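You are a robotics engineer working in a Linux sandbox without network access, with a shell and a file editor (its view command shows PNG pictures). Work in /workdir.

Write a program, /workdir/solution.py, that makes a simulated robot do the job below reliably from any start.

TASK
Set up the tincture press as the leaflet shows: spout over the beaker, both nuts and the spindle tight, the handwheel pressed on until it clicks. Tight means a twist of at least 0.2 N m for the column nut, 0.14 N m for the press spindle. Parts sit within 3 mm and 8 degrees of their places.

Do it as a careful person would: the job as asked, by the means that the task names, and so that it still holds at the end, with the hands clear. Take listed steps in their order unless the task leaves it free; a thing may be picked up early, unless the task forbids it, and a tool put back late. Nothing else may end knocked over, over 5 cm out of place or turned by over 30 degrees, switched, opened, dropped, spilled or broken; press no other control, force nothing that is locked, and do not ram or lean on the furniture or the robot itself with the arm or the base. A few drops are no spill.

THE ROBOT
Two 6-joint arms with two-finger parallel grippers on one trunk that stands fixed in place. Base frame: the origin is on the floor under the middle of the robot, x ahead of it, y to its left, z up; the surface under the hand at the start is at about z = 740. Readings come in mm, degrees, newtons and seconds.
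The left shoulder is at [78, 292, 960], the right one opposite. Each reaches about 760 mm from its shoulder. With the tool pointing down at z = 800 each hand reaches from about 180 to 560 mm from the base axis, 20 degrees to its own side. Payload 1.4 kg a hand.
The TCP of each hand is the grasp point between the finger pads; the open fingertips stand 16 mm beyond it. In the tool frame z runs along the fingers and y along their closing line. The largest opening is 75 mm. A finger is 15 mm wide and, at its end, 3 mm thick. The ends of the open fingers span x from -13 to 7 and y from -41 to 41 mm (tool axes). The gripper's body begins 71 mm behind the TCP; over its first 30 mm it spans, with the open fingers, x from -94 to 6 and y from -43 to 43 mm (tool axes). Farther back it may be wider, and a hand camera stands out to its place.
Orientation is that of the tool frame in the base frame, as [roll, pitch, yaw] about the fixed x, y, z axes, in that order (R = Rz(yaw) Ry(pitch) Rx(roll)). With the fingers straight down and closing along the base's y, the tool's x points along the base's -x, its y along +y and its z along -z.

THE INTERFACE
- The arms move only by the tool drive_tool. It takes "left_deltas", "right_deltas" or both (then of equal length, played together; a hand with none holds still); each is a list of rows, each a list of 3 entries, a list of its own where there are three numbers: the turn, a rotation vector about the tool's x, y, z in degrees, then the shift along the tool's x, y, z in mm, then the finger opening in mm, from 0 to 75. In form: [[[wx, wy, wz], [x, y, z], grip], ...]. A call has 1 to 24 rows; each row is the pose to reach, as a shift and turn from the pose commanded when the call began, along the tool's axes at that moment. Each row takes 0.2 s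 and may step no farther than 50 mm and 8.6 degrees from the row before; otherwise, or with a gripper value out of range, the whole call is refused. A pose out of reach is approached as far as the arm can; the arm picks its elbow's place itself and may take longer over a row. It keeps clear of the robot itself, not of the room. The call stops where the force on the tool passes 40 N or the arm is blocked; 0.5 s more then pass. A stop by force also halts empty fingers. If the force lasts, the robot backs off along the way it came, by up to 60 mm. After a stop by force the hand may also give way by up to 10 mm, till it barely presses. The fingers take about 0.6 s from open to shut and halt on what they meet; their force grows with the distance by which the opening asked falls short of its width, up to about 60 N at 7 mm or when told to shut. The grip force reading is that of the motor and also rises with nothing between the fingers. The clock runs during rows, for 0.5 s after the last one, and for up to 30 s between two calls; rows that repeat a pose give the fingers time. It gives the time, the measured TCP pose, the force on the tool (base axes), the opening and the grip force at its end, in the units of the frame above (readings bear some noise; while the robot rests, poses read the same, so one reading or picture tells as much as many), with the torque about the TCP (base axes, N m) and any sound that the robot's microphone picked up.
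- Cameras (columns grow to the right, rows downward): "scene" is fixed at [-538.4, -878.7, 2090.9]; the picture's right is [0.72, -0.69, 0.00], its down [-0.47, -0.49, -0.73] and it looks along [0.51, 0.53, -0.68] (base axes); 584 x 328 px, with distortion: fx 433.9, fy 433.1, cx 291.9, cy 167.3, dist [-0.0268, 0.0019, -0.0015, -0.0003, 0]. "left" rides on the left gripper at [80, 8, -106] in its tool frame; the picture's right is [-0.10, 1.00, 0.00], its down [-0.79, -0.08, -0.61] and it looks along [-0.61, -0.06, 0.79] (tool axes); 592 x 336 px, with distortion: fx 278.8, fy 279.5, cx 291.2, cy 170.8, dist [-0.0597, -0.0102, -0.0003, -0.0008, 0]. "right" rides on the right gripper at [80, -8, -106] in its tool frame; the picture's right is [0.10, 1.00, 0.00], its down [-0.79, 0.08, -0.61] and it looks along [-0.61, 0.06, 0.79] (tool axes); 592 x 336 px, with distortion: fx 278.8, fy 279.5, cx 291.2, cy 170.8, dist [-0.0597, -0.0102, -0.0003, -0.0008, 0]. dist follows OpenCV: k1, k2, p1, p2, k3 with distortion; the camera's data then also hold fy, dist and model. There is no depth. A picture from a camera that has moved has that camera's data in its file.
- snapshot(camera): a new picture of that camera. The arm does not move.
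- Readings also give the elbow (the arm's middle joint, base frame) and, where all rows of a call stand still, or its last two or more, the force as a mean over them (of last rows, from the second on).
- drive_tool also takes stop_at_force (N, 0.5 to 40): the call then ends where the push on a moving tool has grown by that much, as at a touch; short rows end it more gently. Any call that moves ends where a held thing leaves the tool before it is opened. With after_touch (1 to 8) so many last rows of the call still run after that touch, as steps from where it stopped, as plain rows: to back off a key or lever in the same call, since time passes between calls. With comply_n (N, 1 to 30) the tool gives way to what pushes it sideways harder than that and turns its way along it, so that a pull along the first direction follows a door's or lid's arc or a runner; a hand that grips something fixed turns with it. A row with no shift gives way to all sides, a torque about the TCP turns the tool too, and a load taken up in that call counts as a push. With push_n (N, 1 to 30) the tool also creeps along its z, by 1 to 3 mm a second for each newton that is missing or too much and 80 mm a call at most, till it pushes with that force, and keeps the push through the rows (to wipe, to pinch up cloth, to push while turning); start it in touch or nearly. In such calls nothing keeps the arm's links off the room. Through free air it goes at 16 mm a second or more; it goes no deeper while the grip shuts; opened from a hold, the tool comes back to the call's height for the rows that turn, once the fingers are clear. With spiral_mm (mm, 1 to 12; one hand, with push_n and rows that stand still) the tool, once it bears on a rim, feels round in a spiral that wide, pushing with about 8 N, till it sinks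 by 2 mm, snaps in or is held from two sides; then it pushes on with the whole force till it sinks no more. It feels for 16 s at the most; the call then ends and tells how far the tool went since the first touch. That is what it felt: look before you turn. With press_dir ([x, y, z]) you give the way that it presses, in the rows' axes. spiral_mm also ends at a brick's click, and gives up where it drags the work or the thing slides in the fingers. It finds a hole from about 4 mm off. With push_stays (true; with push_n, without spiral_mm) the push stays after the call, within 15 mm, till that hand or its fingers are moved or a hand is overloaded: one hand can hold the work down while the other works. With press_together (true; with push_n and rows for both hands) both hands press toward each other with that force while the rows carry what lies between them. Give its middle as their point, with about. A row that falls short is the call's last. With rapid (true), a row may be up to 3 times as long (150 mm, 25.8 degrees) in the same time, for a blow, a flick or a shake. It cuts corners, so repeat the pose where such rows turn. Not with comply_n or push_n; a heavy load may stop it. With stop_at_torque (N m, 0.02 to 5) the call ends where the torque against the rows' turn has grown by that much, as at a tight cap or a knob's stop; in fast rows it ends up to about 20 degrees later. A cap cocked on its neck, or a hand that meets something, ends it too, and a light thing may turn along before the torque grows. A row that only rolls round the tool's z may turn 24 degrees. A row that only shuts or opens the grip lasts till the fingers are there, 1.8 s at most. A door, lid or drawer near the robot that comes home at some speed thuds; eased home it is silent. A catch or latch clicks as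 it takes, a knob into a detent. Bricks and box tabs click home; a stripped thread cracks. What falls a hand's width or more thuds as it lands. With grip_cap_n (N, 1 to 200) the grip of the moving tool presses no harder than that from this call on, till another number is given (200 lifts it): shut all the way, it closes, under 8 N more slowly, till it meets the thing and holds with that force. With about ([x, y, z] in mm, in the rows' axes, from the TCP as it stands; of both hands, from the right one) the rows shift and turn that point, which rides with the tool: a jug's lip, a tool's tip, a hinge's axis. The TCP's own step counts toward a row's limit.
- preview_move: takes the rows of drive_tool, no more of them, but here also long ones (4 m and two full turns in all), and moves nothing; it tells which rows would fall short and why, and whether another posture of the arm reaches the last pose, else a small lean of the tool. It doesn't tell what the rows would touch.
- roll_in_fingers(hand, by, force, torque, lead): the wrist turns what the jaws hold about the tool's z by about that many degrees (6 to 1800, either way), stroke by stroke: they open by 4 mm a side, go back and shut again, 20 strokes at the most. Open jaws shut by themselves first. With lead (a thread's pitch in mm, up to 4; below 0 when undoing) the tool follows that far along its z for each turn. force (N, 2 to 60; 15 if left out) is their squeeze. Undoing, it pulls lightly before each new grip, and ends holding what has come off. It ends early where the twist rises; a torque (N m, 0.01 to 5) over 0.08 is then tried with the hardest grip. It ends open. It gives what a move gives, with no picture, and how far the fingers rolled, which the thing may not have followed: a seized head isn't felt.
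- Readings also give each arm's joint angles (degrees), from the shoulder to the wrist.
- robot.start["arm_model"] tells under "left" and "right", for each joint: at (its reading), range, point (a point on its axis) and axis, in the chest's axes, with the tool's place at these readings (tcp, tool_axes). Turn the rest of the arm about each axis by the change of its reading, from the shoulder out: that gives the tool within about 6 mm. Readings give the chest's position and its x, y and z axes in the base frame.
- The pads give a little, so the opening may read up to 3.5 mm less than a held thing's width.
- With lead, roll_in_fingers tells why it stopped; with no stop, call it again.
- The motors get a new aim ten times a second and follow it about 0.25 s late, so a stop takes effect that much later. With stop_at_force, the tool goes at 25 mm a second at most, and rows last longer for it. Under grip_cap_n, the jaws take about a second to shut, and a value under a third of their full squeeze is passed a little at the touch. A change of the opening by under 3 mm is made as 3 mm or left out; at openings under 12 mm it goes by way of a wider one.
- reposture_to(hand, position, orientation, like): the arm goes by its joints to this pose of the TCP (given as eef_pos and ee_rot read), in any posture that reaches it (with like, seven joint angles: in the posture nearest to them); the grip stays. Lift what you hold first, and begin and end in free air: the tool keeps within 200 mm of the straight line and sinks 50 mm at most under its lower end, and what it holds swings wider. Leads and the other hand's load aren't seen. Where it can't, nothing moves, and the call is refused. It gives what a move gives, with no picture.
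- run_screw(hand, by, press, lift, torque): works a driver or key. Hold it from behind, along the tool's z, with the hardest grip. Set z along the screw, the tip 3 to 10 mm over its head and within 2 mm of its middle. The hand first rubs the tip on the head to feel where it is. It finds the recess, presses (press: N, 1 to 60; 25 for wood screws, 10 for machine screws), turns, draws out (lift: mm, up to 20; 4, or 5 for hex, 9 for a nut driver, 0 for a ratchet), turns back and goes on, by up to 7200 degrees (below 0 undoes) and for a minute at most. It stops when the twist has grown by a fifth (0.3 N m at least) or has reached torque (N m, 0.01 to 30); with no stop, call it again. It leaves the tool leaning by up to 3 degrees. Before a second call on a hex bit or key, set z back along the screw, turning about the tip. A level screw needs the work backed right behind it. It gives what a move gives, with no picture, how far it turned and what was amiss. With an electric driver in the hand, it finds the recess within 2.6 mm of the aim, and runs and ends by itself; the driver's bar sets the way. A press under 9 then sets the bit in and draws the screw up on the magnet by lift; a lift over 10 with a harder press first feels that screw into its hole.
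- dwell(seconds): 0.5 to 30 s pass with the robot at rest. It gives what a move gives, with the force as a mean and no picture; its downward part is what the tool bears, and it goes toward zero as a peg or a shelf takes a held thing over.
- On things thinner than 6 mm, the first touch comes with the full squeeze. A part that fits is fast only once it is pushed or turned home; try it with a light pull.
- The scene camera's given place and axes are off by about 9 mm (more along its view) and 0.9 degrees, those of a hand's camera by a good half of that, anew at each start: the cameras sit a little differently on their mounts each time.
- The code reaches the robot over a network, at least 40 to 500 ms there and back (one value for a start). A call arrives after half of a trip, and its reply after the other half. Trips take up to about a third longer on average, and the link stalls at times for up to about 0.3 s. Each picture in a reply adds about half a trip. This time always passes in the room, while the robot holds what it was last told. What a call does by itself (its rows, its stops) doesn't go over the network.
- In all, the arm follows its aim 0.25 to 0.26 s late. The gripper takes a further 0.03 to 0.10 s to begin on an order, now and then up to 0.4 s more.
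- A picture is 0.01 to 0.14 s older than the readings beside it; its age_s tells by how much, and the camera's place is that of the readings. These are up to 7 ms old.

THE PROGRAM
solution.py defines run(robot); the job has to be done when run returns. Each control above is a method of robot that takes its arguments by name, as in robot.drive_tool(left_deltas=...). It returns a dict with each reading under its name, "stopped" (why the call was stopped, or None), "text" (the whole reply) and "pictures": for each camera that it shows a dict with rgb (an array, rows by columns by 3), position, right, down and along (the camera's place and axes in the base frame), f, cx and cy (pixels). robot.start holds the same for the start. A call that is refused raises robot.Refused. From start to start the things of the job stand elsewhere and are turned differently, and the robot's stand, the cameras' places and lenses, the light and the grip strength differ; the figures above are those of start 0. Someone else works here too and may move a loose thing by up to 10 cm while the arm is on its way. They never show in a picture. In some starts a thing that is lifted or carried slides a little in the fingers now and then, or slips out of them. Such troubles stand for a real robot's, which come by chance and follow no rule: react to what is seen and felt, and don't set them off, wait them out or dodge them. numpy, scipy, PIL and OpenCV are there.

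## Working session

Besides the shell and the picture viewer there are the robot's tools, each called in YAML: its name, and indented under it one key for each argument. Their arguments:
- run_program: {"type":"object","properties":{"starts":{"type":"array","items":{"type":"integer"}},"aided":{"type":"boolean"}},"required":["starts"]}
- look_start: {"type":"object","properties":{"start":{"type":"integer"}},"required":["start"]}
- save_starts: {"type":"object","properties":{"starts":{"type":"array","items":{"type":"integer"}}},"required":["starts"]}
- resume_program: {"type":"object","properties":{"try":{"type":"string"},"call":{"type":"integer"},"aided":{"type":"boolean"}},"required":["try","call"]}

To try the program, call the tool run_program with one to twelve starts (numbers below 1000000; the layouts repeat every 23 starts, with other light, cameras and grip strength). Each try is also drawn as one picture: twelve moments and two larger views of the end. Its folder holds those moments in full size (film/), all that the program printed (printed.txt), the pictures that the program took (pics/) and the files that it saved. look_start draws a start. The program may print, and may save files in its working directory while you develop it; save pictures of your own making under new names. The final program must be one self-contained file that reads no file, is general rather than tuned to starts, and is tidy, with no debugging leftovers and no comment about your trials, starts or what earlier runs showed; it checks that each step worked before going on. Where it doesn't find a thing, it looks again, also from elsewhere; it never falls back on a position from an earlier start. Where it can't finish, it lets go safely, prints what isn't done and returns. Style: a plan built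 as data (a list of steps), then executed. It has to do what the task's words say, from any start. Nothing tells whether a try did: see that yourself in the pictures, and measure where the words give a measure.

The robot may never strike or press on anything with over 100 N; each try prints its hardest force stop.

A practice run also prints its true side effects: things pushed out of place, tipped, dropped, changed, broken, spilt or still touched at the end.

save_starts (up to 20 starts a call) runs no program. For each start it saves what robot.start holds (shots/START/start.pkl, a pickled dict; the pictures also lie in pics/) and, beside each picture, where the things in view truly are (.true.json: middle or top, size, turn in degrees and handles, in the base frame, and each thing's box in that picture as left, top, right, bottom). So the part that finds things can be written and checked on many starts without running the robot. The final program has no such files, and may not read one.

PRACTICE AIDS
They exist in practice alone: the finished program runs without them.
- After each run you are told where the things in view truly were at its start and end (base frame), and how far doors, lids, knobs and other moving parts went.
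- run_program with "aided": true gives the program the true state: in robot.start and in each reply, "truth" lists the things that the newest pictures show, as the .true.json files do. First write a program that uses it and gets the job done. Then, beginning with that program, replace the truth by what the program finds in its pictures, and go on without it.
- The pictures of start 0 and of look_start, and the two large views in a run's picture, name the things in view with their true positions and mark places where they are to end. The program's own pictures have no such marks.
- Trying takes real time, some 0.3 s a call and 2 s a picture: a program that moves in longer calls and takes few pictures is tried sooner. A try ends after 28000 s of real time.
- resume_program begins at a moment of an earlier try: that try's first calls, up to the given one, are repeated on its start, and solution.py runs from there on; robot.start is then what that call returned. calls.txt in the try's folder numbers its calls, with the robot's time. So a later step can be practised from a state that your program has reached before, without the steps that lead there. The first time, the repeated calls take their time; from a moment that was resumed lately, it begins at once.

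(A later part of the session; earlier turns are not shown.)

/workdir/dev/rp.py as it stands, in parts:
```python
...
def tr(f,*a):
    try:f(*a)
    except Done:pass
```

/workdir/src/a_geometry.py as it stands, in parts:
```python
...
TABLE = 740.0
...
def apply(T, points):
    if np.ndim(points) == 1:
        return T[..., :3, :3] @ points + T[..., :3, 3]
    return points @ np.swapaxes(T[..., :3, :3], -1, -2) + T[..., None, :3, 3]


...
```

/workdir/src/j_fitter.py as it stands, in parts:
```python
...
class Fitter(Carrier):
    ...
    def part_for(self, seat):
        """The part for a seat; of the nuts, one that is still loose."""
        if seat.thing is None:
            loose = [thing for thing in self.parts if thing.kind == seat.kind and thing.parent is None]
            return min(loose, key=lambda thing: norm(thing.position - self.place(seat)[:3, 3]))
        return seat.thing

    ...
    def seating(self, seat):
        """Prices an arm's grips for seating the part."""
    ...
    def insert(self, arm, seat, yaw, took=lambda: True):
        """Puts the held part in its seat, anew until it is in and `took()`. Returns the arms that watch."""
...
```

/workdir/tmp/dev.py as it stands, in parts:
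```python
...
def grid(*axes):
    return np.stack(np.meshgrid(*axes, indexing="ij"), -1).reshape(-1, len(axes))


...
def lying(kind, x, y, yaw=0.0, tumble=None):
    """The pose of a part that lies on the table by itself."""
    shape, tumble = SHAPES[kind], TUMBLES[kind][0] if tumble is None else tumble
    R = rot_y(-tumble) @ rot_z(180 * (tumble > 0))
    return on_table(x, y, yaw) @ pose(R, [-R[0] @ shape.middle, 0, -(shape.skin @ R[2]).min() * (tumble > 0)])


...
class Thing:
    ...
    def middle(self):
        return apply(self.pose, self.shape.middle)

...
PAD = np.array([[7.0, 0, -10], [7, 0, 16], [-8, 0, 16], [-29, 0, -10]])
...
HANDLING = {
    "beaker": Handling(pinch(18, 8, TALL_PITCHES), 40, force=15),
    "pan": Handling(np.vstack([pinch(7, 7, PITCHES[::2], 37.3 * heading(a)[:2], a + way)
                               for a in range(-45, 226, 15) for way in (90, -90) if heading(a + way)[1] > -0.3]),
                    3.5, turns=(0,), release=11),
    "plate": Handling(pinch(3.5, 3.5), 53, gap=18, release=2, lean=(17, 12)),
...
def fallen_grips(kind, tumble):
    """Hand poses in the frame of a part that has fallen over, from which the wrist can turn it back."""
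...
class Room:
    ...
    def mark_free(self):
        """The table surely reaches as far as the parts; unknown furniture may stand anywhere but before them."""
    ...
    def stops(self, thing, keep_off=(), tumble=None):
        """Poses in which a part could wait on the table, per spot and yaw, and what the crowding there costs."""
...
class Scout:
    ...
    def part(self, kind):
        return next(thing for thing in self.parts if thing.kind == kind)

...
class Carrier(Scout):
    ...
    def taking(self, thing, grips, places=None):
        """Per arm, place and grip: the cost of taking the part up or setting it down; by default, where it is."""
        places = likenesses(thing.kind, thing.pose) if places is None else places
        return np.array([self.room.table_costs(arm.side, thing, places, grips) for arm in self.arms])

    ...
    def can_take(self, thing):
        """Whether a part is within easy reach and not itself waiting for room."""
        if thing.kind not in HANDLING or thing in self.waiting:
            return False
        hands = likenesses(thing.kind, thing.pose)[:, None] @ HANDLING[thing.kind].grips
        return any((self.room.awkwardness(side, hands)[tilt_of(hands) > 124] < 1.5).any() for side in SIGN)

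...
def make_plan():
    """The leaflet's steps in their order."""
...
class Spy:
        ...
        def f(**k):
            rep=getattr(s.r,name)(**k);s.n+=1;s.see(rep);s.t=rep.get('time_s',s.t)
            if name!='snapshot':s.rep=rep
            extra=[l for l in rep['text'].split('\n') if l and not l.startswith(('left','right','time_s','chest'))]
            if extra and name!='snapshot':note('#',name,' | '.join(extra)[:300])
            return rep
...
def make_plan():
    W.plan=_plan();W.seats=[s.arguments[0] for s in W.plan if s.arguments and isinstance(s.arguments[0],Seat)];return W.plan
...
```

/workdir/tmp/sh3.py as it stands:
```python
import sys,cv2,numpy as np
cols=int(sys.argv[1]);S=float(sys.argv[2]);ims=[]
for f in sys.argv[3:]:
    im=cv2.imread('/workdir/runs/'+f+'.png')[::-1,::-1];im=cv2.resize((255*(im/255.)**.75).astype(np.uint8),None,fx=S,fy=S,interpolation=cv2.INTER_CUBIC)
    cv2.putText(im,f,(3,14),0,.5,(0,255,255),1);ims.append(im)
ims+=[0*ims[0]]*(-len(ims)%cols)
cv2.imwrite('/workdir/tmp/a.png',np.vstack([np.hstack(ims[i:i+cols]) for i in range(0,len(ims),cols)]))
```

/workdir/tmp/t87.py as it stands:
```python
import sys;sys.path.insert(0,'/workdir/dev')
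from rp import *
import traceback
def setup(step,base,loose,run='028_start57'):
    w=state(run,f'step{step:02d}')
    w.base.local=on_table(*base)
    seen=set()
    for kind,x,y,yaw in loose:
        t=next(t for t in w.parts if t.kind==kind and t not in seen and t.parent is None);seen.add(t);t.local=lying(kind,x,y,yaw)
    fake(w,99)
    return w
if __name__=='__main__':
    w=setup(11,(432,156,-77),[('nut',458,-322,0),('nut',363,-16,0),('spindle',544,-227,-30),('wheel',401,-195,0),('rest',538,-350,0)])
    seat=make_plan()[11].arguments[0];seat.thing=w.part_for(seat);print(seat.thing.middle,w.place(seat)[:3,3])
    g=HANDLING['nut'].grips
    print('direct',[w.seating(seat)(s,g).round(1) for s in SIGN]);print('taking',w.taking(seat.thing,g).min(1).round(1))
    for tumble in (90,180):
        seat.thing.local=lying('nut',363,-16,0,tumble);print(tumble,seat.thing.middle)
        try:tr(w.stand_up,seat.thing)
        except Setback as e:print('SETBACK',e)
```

View /workdir/tmp/a.png

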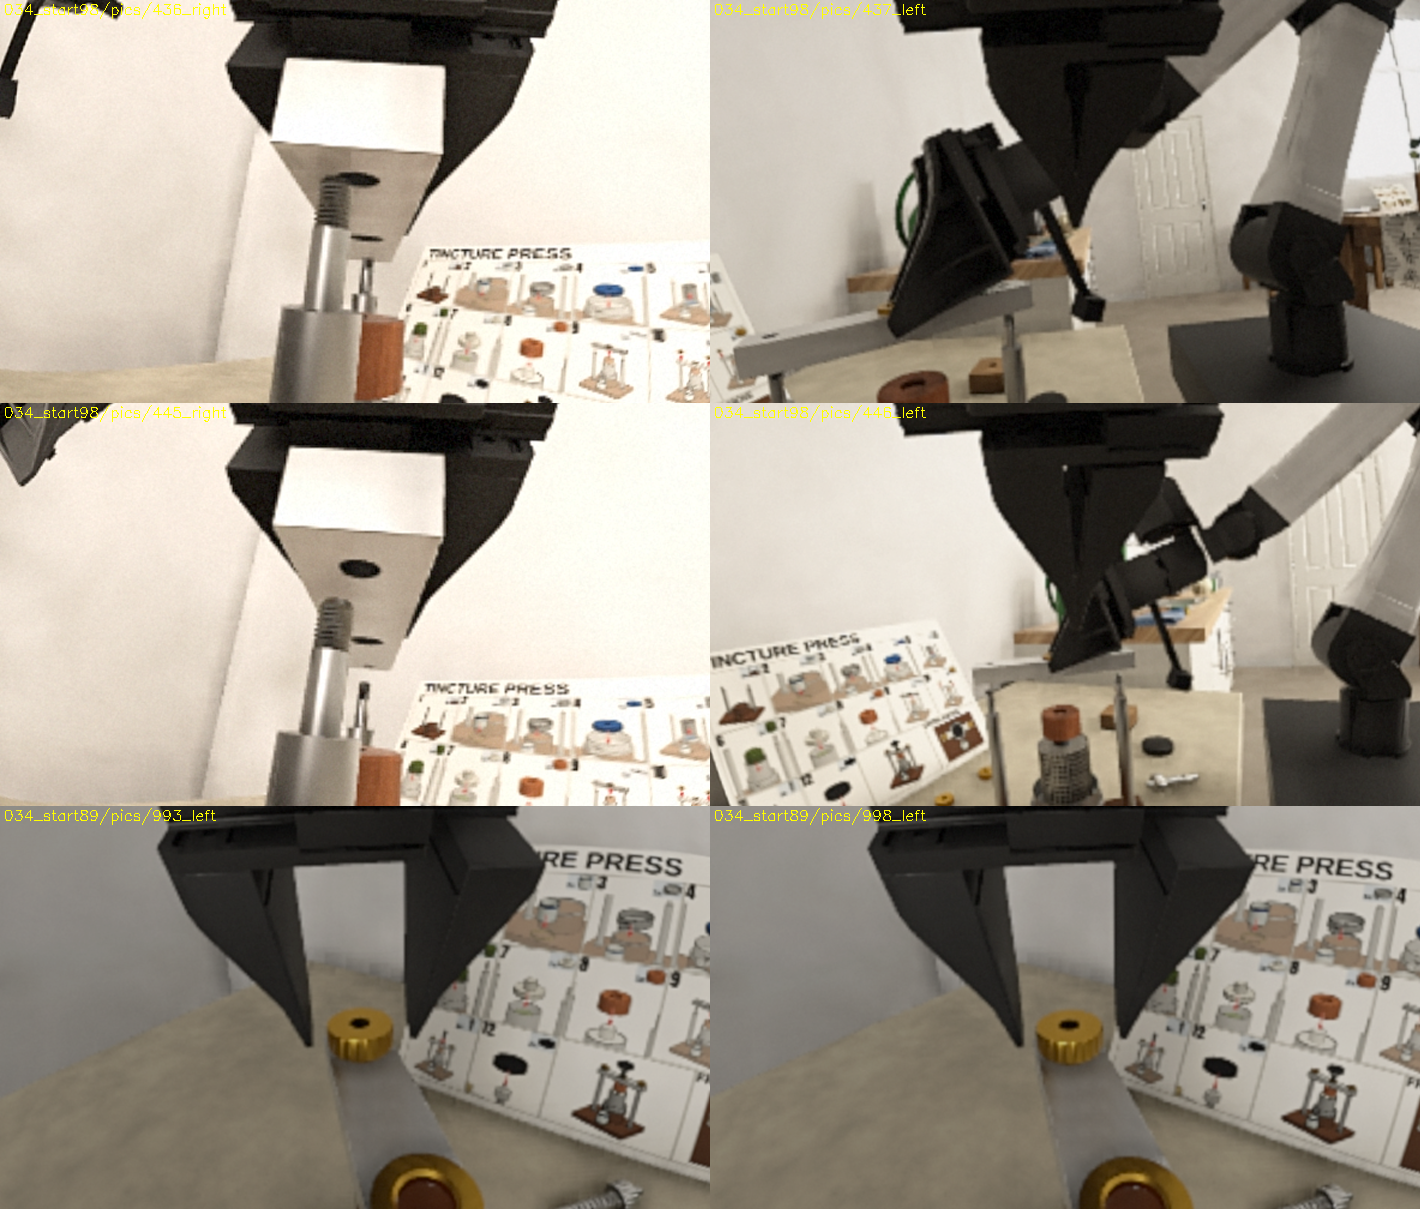

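```bash
cd /workdir; cat dev/ld.py; cat runs/034_start89/pics/998_left.json | head -c 600; ls runs/034_start89/film; ls runs/028_start57 | tr '\n' ' ' | head -c 900; sed -n 60,252p src/e_arms.py
```

```text
# load saved states of a run: from ld import *; w=state('018_start0',123)
import os;os.environ['OPENBLAS_NUM_THREADS']='1'
import sys,glob,pickle,time;sys.path.insert(0,'/workdir/dev')
_cwd=os.getcwd();os.chdir('/workdir/tmp')
exec(compile(''.join(open(f).read() for f in sorted(glob.glob('/workdir/src/[a-y]_*.py'))),'/workdir/tmp/dev.py','exec'))
_src=open('/workdir/dev/exp.py').read();exec(_src[_src.index('class Up('):_src.index('def keep(')]);os.chdir(_cwd)
from truth import load,KIND
from PIL import Image
np.set_printoptions(precision=2,suppress=True,linewidth=220)
def folder(run):return run if '/' in run else f'/workdir/runs/{run}'
def picfile(run,n):
    snaps=[int(l.split()[0]) for l in open(f'{folder(run)}/calls.txt') if 'snapshot' in l]
    pics=sorted([f for f in glob.glob(f'{folder(run)}/pics/*.png') if 'scene' not in f and not f.split('/')[-1].startswith('000')],key=lambda f:int(f.split('/')[-1].split('_')[0]))
    return pics[snaps.index(n)-len(snaps)]
def state(run,n):
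    u=Up(open(f'{folder(run)}/'+(f's{n:04d}.pkl' if isinstance(n,int) else n+'.pkl'),'rb'));u.link=None;d=u.load();w=d['w'];w.truth=d['truth'];w.room.arms={a.side:a for a in w.arms};w.seats={}
    for s in d['seats'] or ():w.seats[s.kind+('2' if s.kind in w.seats else '')]=s
    if 'mock' not in run and isinstance(n,int):
        for i,o in enumerate(w.views):
            v=w.views[i]=View(load(picfile(run,o.n)),o.stance);v.cover_robot(v.arm.other.stance);v.supports=getattr(o,'supports',{})
    return w
def overlay(v,things,S=2,gam=.7,cov=False):
    im=cv2.resize((255*(v.rgb/255.)**gam).astype(np.uint8),None,fx=S,fy=S,interpolation=cv2.INTER_CUBIC)
    if cov:
        for c in cv2.findContours((v.free_depth<FAR).astype(np.uint8),cv2.RETR_LIST,cv2.CHAIN_APPROX_SIMPLE)[0]:cv2.polylines(im,[c*S],True,(255,255,0))
    for t in things:
        P,D,w=v.outline(t,things)
        if not len(P):continue
        T=t.pose;uv,n,m=v.linearise(inverse(v.camera()),apply(T,P),D@T[:3,:3].T);d,c=v.find_edges(uv,n,w,2)
        for p,ok in zip(uv,(c>.2)&(np.abs(d)<1.2)):cv2.circle(im,tuple(((p+.5)*S-.5).round().astype(int).tolist()),1,(0,255,0) if ok else (255,0,0),-1)
    return im[::-1,::-1]
def crop(v,things,at,half=(100,70),S=3):
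    u=(v.size-1-v.pixels(at)).round().astype(int);u=np.clip(u,half,v.size-half)
    return overlay(v,things,S)[S*(u[1]-half[1]):S*(u[1]+half[1]),S*(u[0]-half[0]):S*(u[0]+half[0])]
def tile(ims,cols,out='/workdir/tmp/a.png'):
    ims=list(ims)+[0*ims[0]]*(-len(ims)%cols);Image.fromarray(np.vstack([np.hstack(ims[i:i+cols]) for i in range(0,len(ims),cols)])).save(out)
def plan_view(w,extra=(),S=.6):
    im=np.full((int(800*S),int(1500*S),3),255,np.uint8);f=lambda P:np.c_[(750-P[:,1])*S,(850-P[:,0])*S].round().astype(np.int32)
    for t in w.things:cv2.polylines(im,[cv2.convexHull(f(t.skin))],True,(0,0,0));cv2.putText(im,t.kind,tuple(f(t.middle[None])[0].tolist()),0,.4,(200,0,0))
    for P in extra:cv2.polylines(im,[cv2.convexHull(f(P))],True,(0,160,0))
    for h in SIGN:
        for r in (3,490,615,700):cv2.circle(im,tuple(f(shoulder(h)[None])[0].tolist()),int(r*S),(190,190,255))
    cv2.polylines(im,[cv2.convexHull(f(BODY.skin))],True,(99,99,99));return im
def views_of(run,w,ns):
    out=[]
    for n in ns:
        f=picfile(run,n);p=load(f);arm=w.arms[0 if 'left' in f else 1];v=View(p,Stance(arm,solve(arm.side,picture_pose(p)@inverse(arm.nominal)),75.));v.cover_robot(arm.other.stance);v.n=n;out.append(v)
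    return out
def snaps(run,a,b):return [n for n in (int(l.split()[0]) for l in open(f'{folder(run)}/calls.txt') if 'snapshot' in l) if a<=n<=b]
if __name__=='__main__':
    run=sys.argv[1];ims=[]
    for a in sys.argv[2:]:
        n,_,k=a.partition(':');w=state(run,int(n))
        ims+=[crop(v,w.things,(w.seats[k].thing if k in w.seats and w.seats[k].thing else w.part(k)).middle) if k else overlay(v,w.things,1 if len(sys.argv)>4 else 2) for v in w.views]
    tile(ims,2 if ims[0].shape[1]<700 and len(ims)>1 else 1)
{"position": [394.4, 148.0, 1020.5], "right": [-0.6228, 0.7822, 0.0191], "down": [0.3594, 0.2643, 0.895], "along": [0.6949, 0.5642, -0.4457], "f": 278.8, "cx": 291.2, "cy": 170.8, "fy": 279.5, "dist": [-0.0597, -0.0102, -0.0003, -0.0008, 0], "model": "radial", "age_s": 0.041}00_0s.png
01_76s.png
02_138s.png
03_200s.png
04_322s.png
05_505s.png
06_777s.png
07_1013s.png
08_1254s.png
09_1468s.png
10_1807s.png
11_2150s.png
calls.txt film film.png notes.txt pics printed.txt s0021.pkl s0023.pkl s0026.pkl s0029.pkl s0032.pkl s0037.pkl s0039.pkl s0041.pkl s0044.pkl s0047.pkl s0050.pkl s0055.pkl s0059.pkl s0064.pkl s0067.pkl s0072.pkl s0075.pkl s0078.pkl s0083.pkl s0086.pkl s0089.pkl s0094.pkl s0097.pkl s0100.pkl s0102.pkl s0106.pkl s0109.pkl s0114.pkl s0117.pkl s0120.pkl s0123.pkl s0126.pkl s0129.pkl s0132.pkl s0137.pkl s0140.pkl s0142.pkl s0145.pkl s0149.pkl s0152.pkl s0154.pkl s0159.pkl s0161.pkl s0163.pkl s0166.pkl s0169.pkl s0175.pkl s0178.pkl s0181.pkl s0184.pkl s0187.pkl s0190.pkl s0193.pkl s0197.pkl s0200.pkl s0203.pkl s0206.pkl s0209.pkl s0212.pkl s0215.pkl s0218.pkl s0221.pkl s0224.pkl s0228.pkl s0231.pkl s0234.pkl s0237.pkl s0240.pkl s0243.pkl s0247.pkl s0251.pkl s0255.pkl s0259.pkl s0262.pkl s0265.pkl s0268.pkl s0271.pkl s0274.pkl s0277.pkl s0280.pkl s0285.pkl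 s0289.pkl s0291.pkl s0294.pkl s0297.pkl        self.aim, self.grip = self.stance.joints, 75.0
        self.nominal = inverse(self.stance.tool()) @ picture_pose(robot.start["pictures"][side])
        self.mount = Mount(self.nominal)
        self.other = self.held = self.table_tone = None
        belief.reset(self, offset_prior(side))
        belief.reset(self.stance, PLAY)
        belief.reset(self.mount, (0.5, 0.5, 0.7, 0.3, 0.3, 0.3))

    def nudge(self, step):
        self.offset = self.offset + step

    @property
    def pose(self):
        return self.stance.tool()

    @property
    def joints(self):
        return self.stance.joints

    @property
    def opening(self):
        return self.stance.opening

    @property
    def empty(self):
        """Whether the jaws have closed on nothing where the held part should be."""
        return self.opening < max(HANDLING[self.held.kind].width - 10, 1.5)

    @property
    def sag(self):
        """How far the joints rest beyond their aims, under the arm's weight and its load's."""
        if self.held is None:
            return SAG + self.droop
        middle = apply(self.held.local, self.held.shape.middle)
        return SAG + self.droop + self.strain(self.joints, middle, -UP * HANDLING[self.held.kind].weight)

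    @property
    def friction(self):
        """The shoulder's friction grows with the reach."""
        reach = norm(self.pose[:2, 3] - shoulder(self.side)[:2])
        return np.array([1, 0.55 + reach / 900, 1, 1, 1, 1])

    @property
    def strayed(self):
        """By how many degrees a joint is farther from its aim than friction accounts for."""
        return (np.abs(self.aim + self.sag - self.joints) - STICTION * self.friction).max()

    def take_in(self, reply):
        old, self.stance = self.stance, Stance(self, read_joints(reply, self.side), reply[self.side + "_opening"])
        self.belief.follow(old, self.stance)

    def slack(self, q):
        """The limits hold for the joints as they are read."""
        return slack(q - self.offset)

    def joints_for(self, T):
        q = solve(self.side, T)
        if np.min(self.slack(q)) < -5:
            raise Setback("a pose is out of reach")
        return q - self.offset - self.stance.play

    def regain(self, q):
        """Gives the arm a known aim; the last one is lost after a stop, and where the robot shuns its own body."""
        T = forward(self.side, q)
        self.take_in(self.robot.call(
            "reposture_to", hand=self.side, position=T[:3, 3].tolist(),
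            orientation=Rotation.from_matrix(T[:3, :3]).as_euler("xyz", degrees=True).tolist()))
        self.aim, self.droop = q, np.zeros(6)

    def pace(self, waypoints, shift=45.0, turn=8.0):
        """Joint angles row by row along waypoints, easing in and out."""
        fine = np.vstack([waypoints[0]] + [np.linspace(a, b, 2 + int(np.abs(b - a).max() / 3))[1:]
                                           for a, b in zip(waypoints, waypoints[1:])])
        poses = forward(self.side, fine)
        covered = np.r_[0, np.cumsum(row_length(poses[:-1], poses[1:], shift, turn) + 1e-6)]
        steps = np.ones(math.ceil(covered[-1]) + (covered[-1] > 2))
        if covered[-1] > 2:
            steps[[0, -1]] = 0.5
        marks = np.cumsum(steps) / steps.sum() * covered[-1]
        return list(np.array([np.interp(marks, covered, column) for column in fine.T]).T)

    def line(self, poses, shift=20.0, turn=8.0):
        """Rows that take the tool along straight lines through the poses."""
        path = [self.pose]
        for B in poses:
            A, n = path[-1], 1 + int(row_length(path[-1], B, 15, 4))
            path += [between(A, B, (k + 1) / n) for k in range(n)]
        return self.pace(self.joints_for(np.array(path)), shift, turn)

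    def led(self, rows):
        """Rows whose aims lead each moving joint by its friction."""
        rates = np.diff([self.joints] + rows, axis=0)
        return list(rows - self.sag + DRAG * self.friction * np.clip(rates / 0.15, -1, 1))

    def shaken(self, q, size=1.6, rows=12):
        """Rows that shake the joints less and less, so that friction holds none of them off its aim."""
        swings = np.linspace(size, 0.7, rows) * np.cos(np.arange(rows) * math.pi / 2)
        return list(q - self.sag + np.outer(np.r_[swings, 0], STICTION * self.friction * [1, 1, -1, 1, 1, 1]))

    def strain(self, q, tip, force):
        """How far the aim must lie beyond the soft joints for a point of the tool to give a force (N)."""
        J = twists(self.side, q + self.offset, apply(forward(self.side, q + self.offset), tip))
        return np.degrees(J[:3]).T @ force / 1000 / STIFFNESS

    def bearable(self, tip, force):
        """As much of a force as the arm gives without bending so far that the robot takes it for blocked."""
        return force * min(1, 5.3 / np.abs(self.strain(self.joints, tip, force)).max())

    def run(self, rows, grips=None, **options):
        """Plays rows of joint angles, with an opening for each or one for all."""
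        drive({self: (rows, grips)}, **options)

    def glide(self, *poses, speed=20.0, grip=None):
        rows = self.led(self.line(poses, speed))
        self.run(rows + rows[-1:], grip)

    def settle(self, T, speed=20.0):
        """Goes to a pose in free air as exactly as the arm can, and learns how it droops there."""
        for attempt in range(3):
            rows = self.line([T], speed)
            self.run(self.led(rows) + self.shaken(rows[-1], 1.6))
            miss = self.joints - rows[-1]
            if np.abs(miss).max() < 0.65:
                self.droop = np.clip(self.droop + 0.5 * miss, -1.2, 1.2)
                return
            if np.abs(miss).max() < 1.4:
                self.droop = np.clip(self.droop + 0.8 * miss, -1.2, 1.2)
            elif attempt < 2:
                self.regain(self.joints)
            else:
                raise Setback("something holds the arm back")

    def bear(self, poses, tip, force, speed=4.0, shake=0.0, turn=8.0, **options):
        """Goes through poses while a point of the tool gives a force; at the end it may shake."""
        rows = [q + self.strain(q, tip, force) for q in self.line(poses, speed, turn)]
        led = self.led(rows)
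        self.run(led + (self.shaken(rows[-1], shake) if shake else led[-1:]), **options)

    def rub(self, T, tip, force, width):
        """Goes round a pose in a widening spiral while a point of the tool gives a force, then back to it."""
        shares = np.linspace(0.3, 1, 25)
        self.bear([*shifted(T, width * shares[:, None] * heading(1500 * shares)), T], tip, force, speed=2.5, shake=1.3)

    def relax(self):
        """Takes the strain off the joints where they stand."""
        self.run(list(np.linspace(self.aim, self.joints - self.sag, 3)[1:]))

    def jaws(self, opening, rows=4, **options):
        self.run([self.aim] * rows, opening, **options)

    def look(self):
        picture = self.robot.call("snapshot", camera=self.side)["pictures"][self.side]
        self.stance.joints = solve(self.side, picture_pose(picture) @ inverse(self.nominal))
        view = View(picture, self.stance)
        view.cover_robot(self.other.stance)
        return view


def drive(moves, free=False, **options):
    """Plays rows for one arm or both. In a free move they are to meet nothing."""
    plans = {}
    for arm, (rows, grips) in moves.items():
        grips = np.broadcast_to(arm.grip if grips is None else grips, len(rows))
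        plan, last = [], arm.aim
        for q, grip in zip(rows, grips):
            q = np.clip(q, LOW + 0.3, HIGH - 0.3)
            n = max(1, math.ceil(row_length(forward(arm.side, last), forward(arm.side, q), 49, 8.5)))
            n += n > 1
            plan += [(last + (q - last) * (k + 1) / n, float(np.clip(grip, 0, 75))) for k in range(n)]
            last = q
        plans[arm] = plan
    first, count = 0, max(map(len, plans.values()))
    while first < count:
        parts = {arm: (plan + plan[-1:] * (count - len(plan)))[first:first + ROWS] for arm, plan in plans.items()}
        steps = {arm: inverse(forward(arm.side, arm.aim)) @ forward(arm.side, np.array([q for q, _ in part]))
                 for arm, part in parts.items()}
        taken = min(np.cumprod(norm(rotvec(D[:, :3, :3])) < LONGEST_TURN).sum() for D in steps.values())
        deltas, first = {}, first + taken
        for arm, part in parts.items():
            deltas[arm.side + "_deltas"] = [[rotvec(D[:3, :3]).tolist(), D[:3, 3].tolist(), grip]
                                            for D, (_, grip) in zip(steps[arm], part[:taken])]
            arm.aim, arm.grip = part[taken - 1]
        reply = arm.robot.call("drive_tool", **deltas, **options)
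        for arm in plans:
            arm.take_in(reply)
        if reply["stopped"]:
            for arm in plans:
                arm.aim = arm.joints
            raise Stop(reply["stopped"])
        if free and any(arm.strayed > 2.5 for arm in plans):
            for arm in plans:
                arm.regain(arm.joints)
            raise Strayed("something holds the arm back")
```

View /workdir/runs/034_start89/film.png

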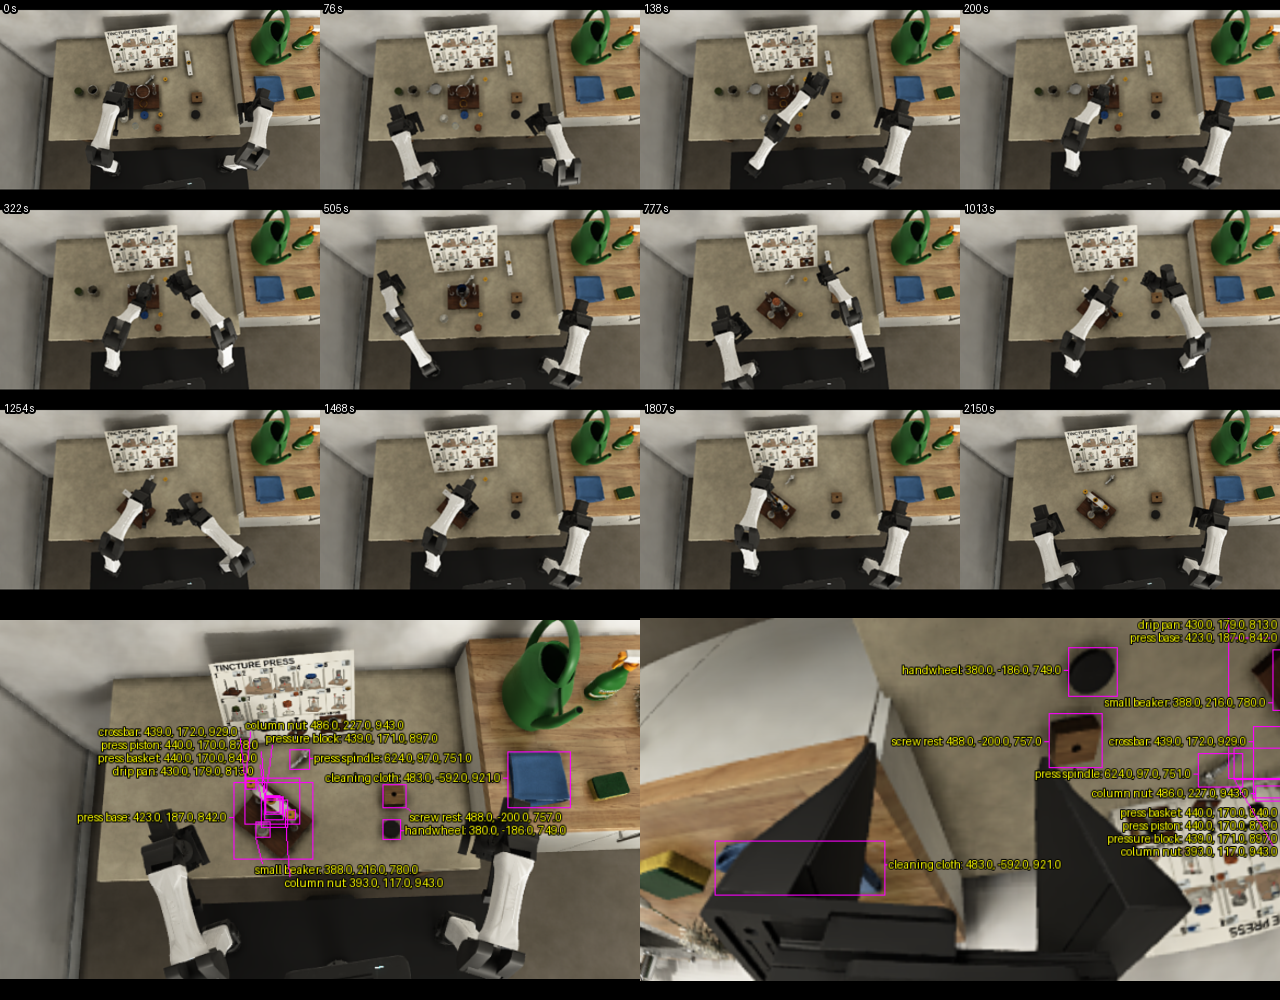

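```bash
cd /workdir; cat > tmp/t88.py <<'E'
import sys;sys.path.insert(0,'/workdir/tmp')
from t87 import *
w=setup(13,(423,187,-130),[('spindle',624,97,134),('wheel',380,-186,0),('rest',488,-200,0)])
print([(t.kind,t.middle.round()) for t in w.things])
# table region as at the start of 89
was={t:(t.parent,t.local) for t in w.things}
pts=np.array([[520,420,0],[520,360,0],[500,170,0],[640,-60,0],[560,-60,0],[624,97,0],[380,-186,0],[488,-200,0],[330,0,0],[400,180,0],[390,90,0],[600,260,0]],float)
class P:pass
old=list(w.things)
fk=[]
for p in pts:
    o=P();o.skin=p+grid([-25,25],[-25,25],[0]);o.position=p;fk.append(o)
w.room.things=fk;w.room.mark_free();w.room.things=w.things
seat=make_plan()[13].arguments[0];seat.thing=w.part_for(seat)
g=HANDLING['spindle'].grips
print('taking',w.taking(seat.thing,g).min(1).round(1),w.can_take(seat.thing))
for whim in (0,1.0,2.0):
    w.whim=whim;t0=time.time()
    try:tr(w.fetch,seat.thing,w.seating(seat))
    except Setback as e:print('SETBACK',e,[f.name for f in traceback.extract_tb(e.__traceback__)])
    print(time.time()-t0)
E
python tmp/t88.py 2>&1 | cut -c1-250
```

```text
[('block', array([442., 172., 898.])), ('plate', array([440., 172., 810.])), ('herb', array([440., 173., 841.])), ('wheel', array([ 380., -186.,  749.])), ('piston', array([441., 172., 877.])), ('base', array([423., 187., 842.])), ('rest', array([ 48
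taking [[inf inf inf inf inf inf inf inf inf inf inf inf 1.9 inf inf inf inf inf inf inf inf inf inf inf inf inf inf inf inf inf]
 [inf inf inf inf inf inf inf inf inf inf inf inf inf inf inf inf inf inf inf inf inf inf inf inf inf inf inf inf inf inf]] True
 drive right 22 other [-19. -15. 104.  80.  90.   2.]
   [ 36   4  99  77  92 -96] tcp [ 328 -163  986] body [ 161 -228 1224] 52 103 oth 366 {}
   [-19 -15 105  80  92   4] tcp [ 244 -367 1031] body [ 145 -338 1131] 32 56 oth 448 {}
SETBACK no free path ['<module>', 'tr', 'fetch', 'take', 'reach_for', 'travel', 'route']
7.110867500305176
SETBACK no free path ['<module>', 'tr', 'fetch', 'take', 'reach_for', 'travel', 'route']
6.877799987792969
SETBACK no free path ['<module>', 'tr', 'fetch', 'take', 'reach_for', 'travel', 'route']
6.221750497817993
```

```bash
cd /workdir; python tmp/sh3.py 3 0.9 034_start84/pics/027_left 034_start84/pics/037_left 034_start84/pics/039_left 034_start84/pics/043_left 034_start84/pics/052_right 034_start84/pics/057_left 034_start84/pics/059_left 034_start84/pics/063_left 034_start84/pics/067_left
```

```text
(no output)
```

View /workdir/tmp/a.png

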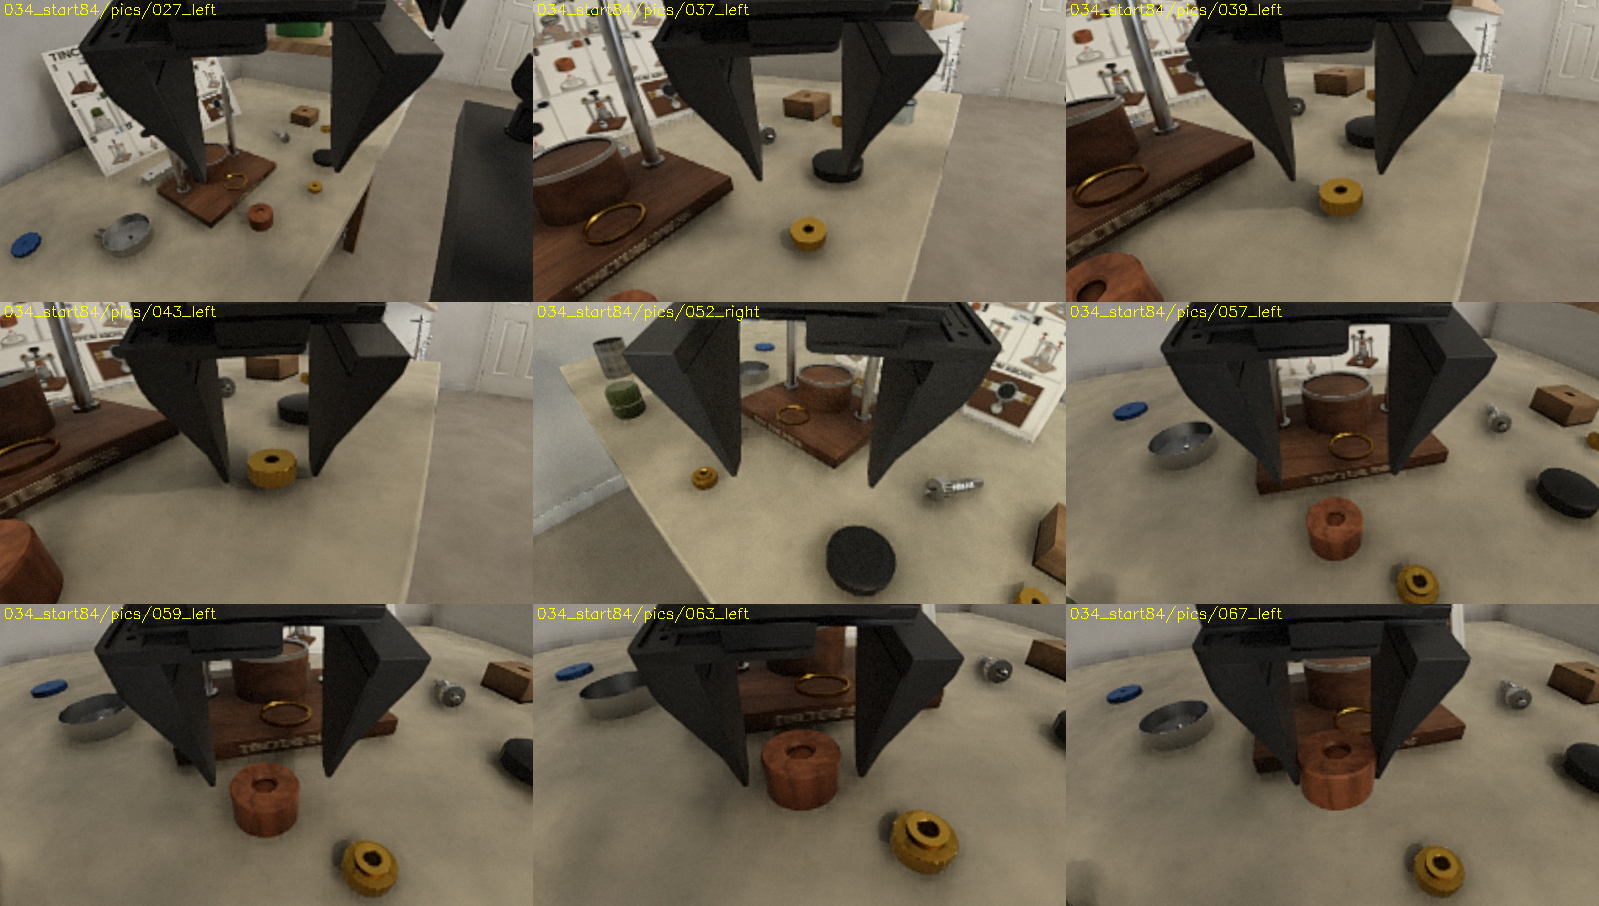

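```bash
cd /workdir; cat > tmp/t89.py <<'E'
import sys;sys.path.insert(0,'/workdir/tmp')
from t87 import *
w=setup(11,(432,156,-77),[('nut',458,-322,0),('nut',363,-16,0),('spindle',544,-227,-30),('wheel',401,-195,0),('rest',538,-350,0)])
seat=make_plan()[11].arguments[0];t=seat.thing=w.part_for(seat)
for kind in ('nut','wheel','block','beaker'):
  t=t if kind=='nut' else w.part(kind)
  old=(t.parent,t.local);t.parent=None
  for tumble in (90,180):
    t.local=lying(kind,363,-16,0,tumble);g=fallen_grips(kind,tumble)
    print(kind,tumble)
    low=lambda T:apply(T@g,PAD)[...,2].min(1)-TABLE
    places,_=w.room.stops(t,(),tumble-90)
    a=w.taking(t,g).min((0,1));b=w.taking(t,g,places).min((0,1,2));c=w.taking(t,g,w.room.stops(t,(),tumble)[0]).min((0,1,2))
    n=len(g)//4
    for k in range(4):
        s=slice(k*n,k*n+n);print('  tips',low(t.pose)[s].round(),'after',low(places[0,0])[s].round());print('   take',a[s].round(1),'relay',c[s].round(1),'down',b[s].round(1))
  t.parent,t.local=old
E
python tmp/t89.py 2>&1 | cut -c1-250 | head -38; sed -n 85,197p src/a_geometry.py
```

```text
nut 90
  tips [6. 6. 6. 6. 6. 6. 6. 6. 6. 6. 6. 6.] after [-12. -16. -19. -20. -20. -20.  -2.  -2.  -2.  -3.  -4.  -5.]
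   take [inf inf inf inf inf 1.2 inf inf inf inf inf inf] relay [inf 0.3 0.2 0.1 0.1 0.1 0.  0.  inf inf inf inf] down [inf inf inf inf inf inf inf inf inf inf inf inf]
  tips [6. 6. 6. 6. 6. 6. 6. 6. 6. 6. 6. 6.] after [-14. -11.  -7.  -6.  -4.  -4.  -9. -10. -10.  -9.  -8.  -7.]
   take [inf inf inf inf inf inf inf inf inf inf inf inf] relay [inf 0.3 0.2 0.1 0.1 0.1 0.  0.  inf inf inf inf] down [inf inf inf inf inf inf inf inf inf inf inf inf]
  tips [6. 6. 6. 6. 6. 6. 6. 6. 6. 6. 6. 6.] after [ -8. -12. -16. -16. -17. -16.   2.   2.   1.   1.  -0.  -1.]
   take [inf inf inf inf inf 1.1 inf inf inf inf inf inf] relay [inf 0.3 0.2 0.1 0.1 0.1 0.  0.  inf inf inf inf] down [inf inf inf inf inf inf inf inf 0.3 0.2 inf inf]
  tips [6. 6. 6. 6. 6. 6. 6. 6. 6. 6. 6. 6.] after [-11.  -7.  -3.  -2.  -1.  -0.  -6.  -6.  -6.  -6.  -5.  -3.]
   take [inf inf inf inf inf inf inf inf inf inf inf inf] relay [inf 0.3 0.2 0.1 0.1 0.1 0.  0.  inf inf inf inf] down [inf inf inf inf inf inf inf inf inf inf inf inf]
nut 180
  tips [3. 3. 3. 3. 3. 3. 3. 3. 3. 3. 3. 3.] after [ -8. -11. -15. -16. -16. -16.   3.   2.   2.   1.   1.  -1.]
   take [inf 0.3 0.2 0.2 0.1 0.1 0.1 inf inf inf inf inf] relay [inf 0.3 0.2 0.1 0.1 0.1 0.  inf inf inf inf inf] down [inf inf inf inf inf inf inf inf 0.3 0.2 0.1 inf]
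  tips [3. 3. 3. 3. 3. 3. 3. 3. 3. 3. 3. 3.] after [-10.  -7.  -3.  -1.  -0.   1.  -5.  -5.  -5.  -5.  -4.  -2.]
   take [inf 0.3 0.2 0.2 0.1 0.1 0.1 inf inf inf inf inf] relay [inf 0.3 0.2 0.1 0.1 0.1 0.  inf inf inf inf inf] down [inf inf inf inf inf inf inf inf inf inf inf inf]
  tips [3. 3. 3. 3. 3. 3. 3. 3. 3. 3. 3. 3.] after [ -8. -11. -15. -16. -16. -16.   3.   2.   2.   1.   1.  -1.]
   take [inf 0.3 0.2 0.2 0.1 0.1 0.1 inf inf inf inf inf] relay [inf 0.3 0.2 0.1 0.1 0.1 0.  inf inf inf inf inf] down [inf inf inf inf inf inf inf inf 0.3 0.2 0.1 inf]
  tips [3. 3. 3. 3. 3. 3. 3. 3. 3. 3. 3. 3.] after [-10.  -7.  -3.  -1.  -0.   1.  -5.  -5.  -5.  -5.  -4.  -2.]
   take [inf 0.3 0.2 0.2 0.1 0.1 0.1 inf inf inf inf inf] relay [inf 0.3 0.2 0.1 0.1 0.1 0.  inf inf inf inf inf] down [inf inf inf inf inf inf inf inf inf inf inf inf]
wheel 90
  tips [21. 21. 21. 21. 21. 21. 21. 21. 21. 21. 21. 21.] after [ -9. -13. -16. -17. -17. -17.   1.   1.   1.   0.  -1.  -2.]
   take [inf inf inf inf inf inf inf inf inf inf inf inf] relay [0.3 0.2 0.2 0.1 0.1 0.1 0.  0.  0.  inf inf inf] down [inf inf inf inf inf inf inf inf 0.2 inf inf inf]
  tips [21. 21. 21. 21. 21. 21. 21. 21. 21. 21. 21. 21.] after [-11.  -8.  -4.  -3.  -2.  -1.  -6.  -7.  -7.  -6.  -5.  -4.]
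   take [inf inf inf inf inf inf inf inf inf inf inf inf] relay [0.3 0.2 0.2 0.1 0.1 0.1 0.  0.  0.  inf inf inf] down [inf inf inf inf inf inf inf inf inf inf inf inf]
  tips [21. 21. 21. 21. 21. 21. 21. 21. 21. 21. 21. 21.] after [ -4.  -8. -12. -12. -13. -12.   6.   6.   5.   5.   4.   3.]
   take [inf inf inf inf inf 1.5 inf inf inf inf inf inf] relay [0.3 0.2 0.2 0.1 0.1 0.1 0.  0.  0.1 inf inf inf] down [inf inf inf inf inf inf inf inf 0.2 0.2 0.1 0.1]
  tips [21. 21. 21. 21. 21. 21. 21. 21. 21. 21. 21. 21.] after [-7. -3.  1.  2.  3.  4. -2. -2. -2. -2. -1.  1.]
   take [inf inf inf inf inf inf inf inf inf inf inf inf] relay [0.3 0.2 0.2 0.1 0.1 0.1 0.  0.  0.  inf inf inf] down [inf inf inf inf inf inf inf inf inf inf inf inf]
wheel 180
  tips [3. 3. 3. 3. 3. 3. 3. 3. 3. 3. 3. 3.] after [ 7.  4.  0. -1. -1. -1. 18. 17. 17. 16. 16. 14.]
   take [inf 0.4 0.3 0.2 0.2 0.1 0.1 inf inf inf inf inf] relay [inf 0.2 0.2 0.1 0.1 0.1 0.  inf inf inf inf inf] down [inf inf inf inf inf inf inf 0.3 0.2 0.2 0.1 0.1]
  tips [3. 3. 3. 3. 3. 3. 3. 3. 3. 3. 3. 3.] after [ 5.  8. 12. 14. 15. 16. 10. 10. 10. 10. 11. 13.]
   take [inf 0.4 0.3 0.2 0.2 0.1 0.1 inf inf inf inf inf] relay [inf 0.2 0.2 0.1 0.1 0.1 0.  inf inf inf inf inf] down [inf inf inf inf inf inf inf inf inf inf inf inf]
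  tips [3. 3. 3. 3. 3. 3. 3. 3. 3. 3. 3. 3.] after [ 7.  4.  0. -1. -1. -1. 18. 17. 17. 16. 16. 14.]
   take [inf 0.4 0.3 0.2 0.2 0.1 0.1 inf inf inf inf inf] relay [inf 0.2 0.2 0.1 0.1 0.1 0.  inf inf inf inf inf] down [inf inf inf inf inf inf inf 0.3 0.2 0.2 0.1 0.1]
  tips [3. 3. 3. 3. 3. 3. 3. 3. 3. 3. 3. 3.] after [ 5.  8. 12. 14. 15. 16. 10. 10. 10. 10. 11. 13.]
   take [inf 0.4 0.3 0.2 0.2 0.1 0.1 inf inf inf inf inf] relay [inf 0.2 0.2 0.1 0.1 0.1 0.  inf inf inf inf inf] down [inf inf inf inf inf inf inf inf inf inf inf inf]
block 90
  tips [15. 15. 15. 15. 15. 15. 15. 15. 15. 15. 15. 15.] after [ -9. -13. -16. -17. -17. -17.   1.   1.   1.   0.  -1.  -2.]


def on_table(x, y, yaw=0.0):
    return pose(rot_z(yaw), [x, y, TABLE])


def hand_pose(p, yaw, pitch):
    """The fingers close level and point `pitch` off straight down, towards `yaw`."""
    return pose(rot_z(yaw) @ rot_y(np.negative(pitch)) @ DOWN, p)


def wrap(angle):
    return (angle + 180.0) % 360.0 - 180.0


def bearing(v):
    return np.degrees(np.arctan2(v[..., 1], v[..., 0]))


def heading(angle):
    return rot_z(angle)[..., 0]


def yaw_of(T):
    return bearing(T[..., :3, 0])


def tilt_of(T):
    return np.degrees(np.arccos(np.clip(T[..., 2, 2], -1, 1)))


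def norm(v):
    return np.sqrt(np.square(v).sum(-1))


def unit(v):
    return v / (norm(v)[..., None] + 1e-9)


def grid(*axes):
    return np.stack(np.meshgrid(*axes, indexing="ij"), -1).reshape(-1, len(axes))


def span(half, step):
    n = int(half / step + 1e-6)
    return np.arange(-n, n + 1) * step


def best_of(costs):
    return np.unravel_index(costs.argmin(), costs.shape)


# ---------------------------------------------------------------- arm kinematics

SIGN = {"left": 1, "right": -1}
LOW = np.array([-148.0, -88, 2, -88, 2, -118])
HIGH = np.array([173.0, 118, 175, 88, 178, 118])
UPPER_ARM, FOREARM, WRIST = 264.0, np.array([245.0, 0, 60]), 74.0
HAND = np.array([44.0, 0, 166.3])


def shoulder(side):
    return np.array([60.0, 300.0 * SIGN[side], 960.0])


def chain(side, q):
    """A point on each joint's axis, the axes, and the tool's pose."""
    s = SIGN[side]
    A1 = rot_z(-s * q[..., 0])
    A2 = A1 @ rot_y(q[..., 1])
    A3 = A2 @ rot_y(q[..., 2] - 90)
    A4 = A3 @ rot_y(q[..., 3] - 90)
    A5 = A4 @ rot_x(s * (q[..., 4] - 90))
    R = A5 @ rot_z(s * q[..., 5]) @ DOWN
    p2 = shoulder(side) + 20 * A1[..., 0]
    p3 = p2 + UPPER_ARM * A2[..., 2]
    p4 = p3 + A3 @ FOREARM
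    p5 = p4 - WRIST * A4[..., 2]
    axes = [-s * A1[..., 2], A1[..., 1], A1[..., 1], A1[..., 1], s * A4[..., 0], s * A5[..., 2]]
    return np.stack([p2 - 20 * A1[..., 0], p2, p3, p4, p5, p5], -2), np.stack(axes, -2), pose(R, p5 + R @ HAND)


def forward(side, q):
    return chain(side, q)[2]


def solve(side, T):
    """The joint angles for a tool pose. Where it is too far away, the elbow comes out stretched."""
    s = SIGN[side]
    w = T[..., :3, 3] - T[..., :3, :3] @ HAND - shoulder(side)
    azimuth = bearing(w)
    M = rot_z(-azimuth) @ T[..., :3, :3] @ DOWN
    lean = np.arctan2(M[..., 0, 2], M[..., 2, 2])
    swing = np.arcsin(np.clip(-M[..., 1, 2], -1, 1))
    roll = np.arctan2(M[..., 1, 0], M[..., 1, 1])
    r, z = norm(w[..., :2]) - 20 + WRIST * np.sin(lean), w[..., 2] + WRIST * np.cos(lean)
    fore = norm(FOREARM)
    bend = np.arccos(np.clip((r * r + z * z - UPPER_ARM ** 2 - fore ** 2) / (2 * UPPER_ARM * fore), -1, 1))
    q2 = np.degrees(np.arctan2(r, z) - np.arctan2(fore * np.sin(bend), UPPER_ARM + fore * np.cos(bend)))
    q3 = np.degrees(bend + math.atan2(FOREARM[2], FOREARM[0]))
    return np.stack([-s * azimuth, q2, q3, np.degrees(lean) + 180 - q2 - q3,
                     90 + s * np.degrees(swing), s * np.degrees(roll)], -1)


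def slack(q):
    """How many degrees the joints are from their limits and the elbow from being stretched."""
    return np.minimum(np.minimum(q - LOW, HIGH - q).min(-1), 0.6 * (q[..., 2] - 24))


def twists(side, q, about):
    """Per degree of each joint: the shift of a point riding on the tool, and the tool's turn."""
    points, axes, _ = chain(side, q)
    return np.vstack([np.radians(np.cross(axes, about - points)).T, axes.T])
```

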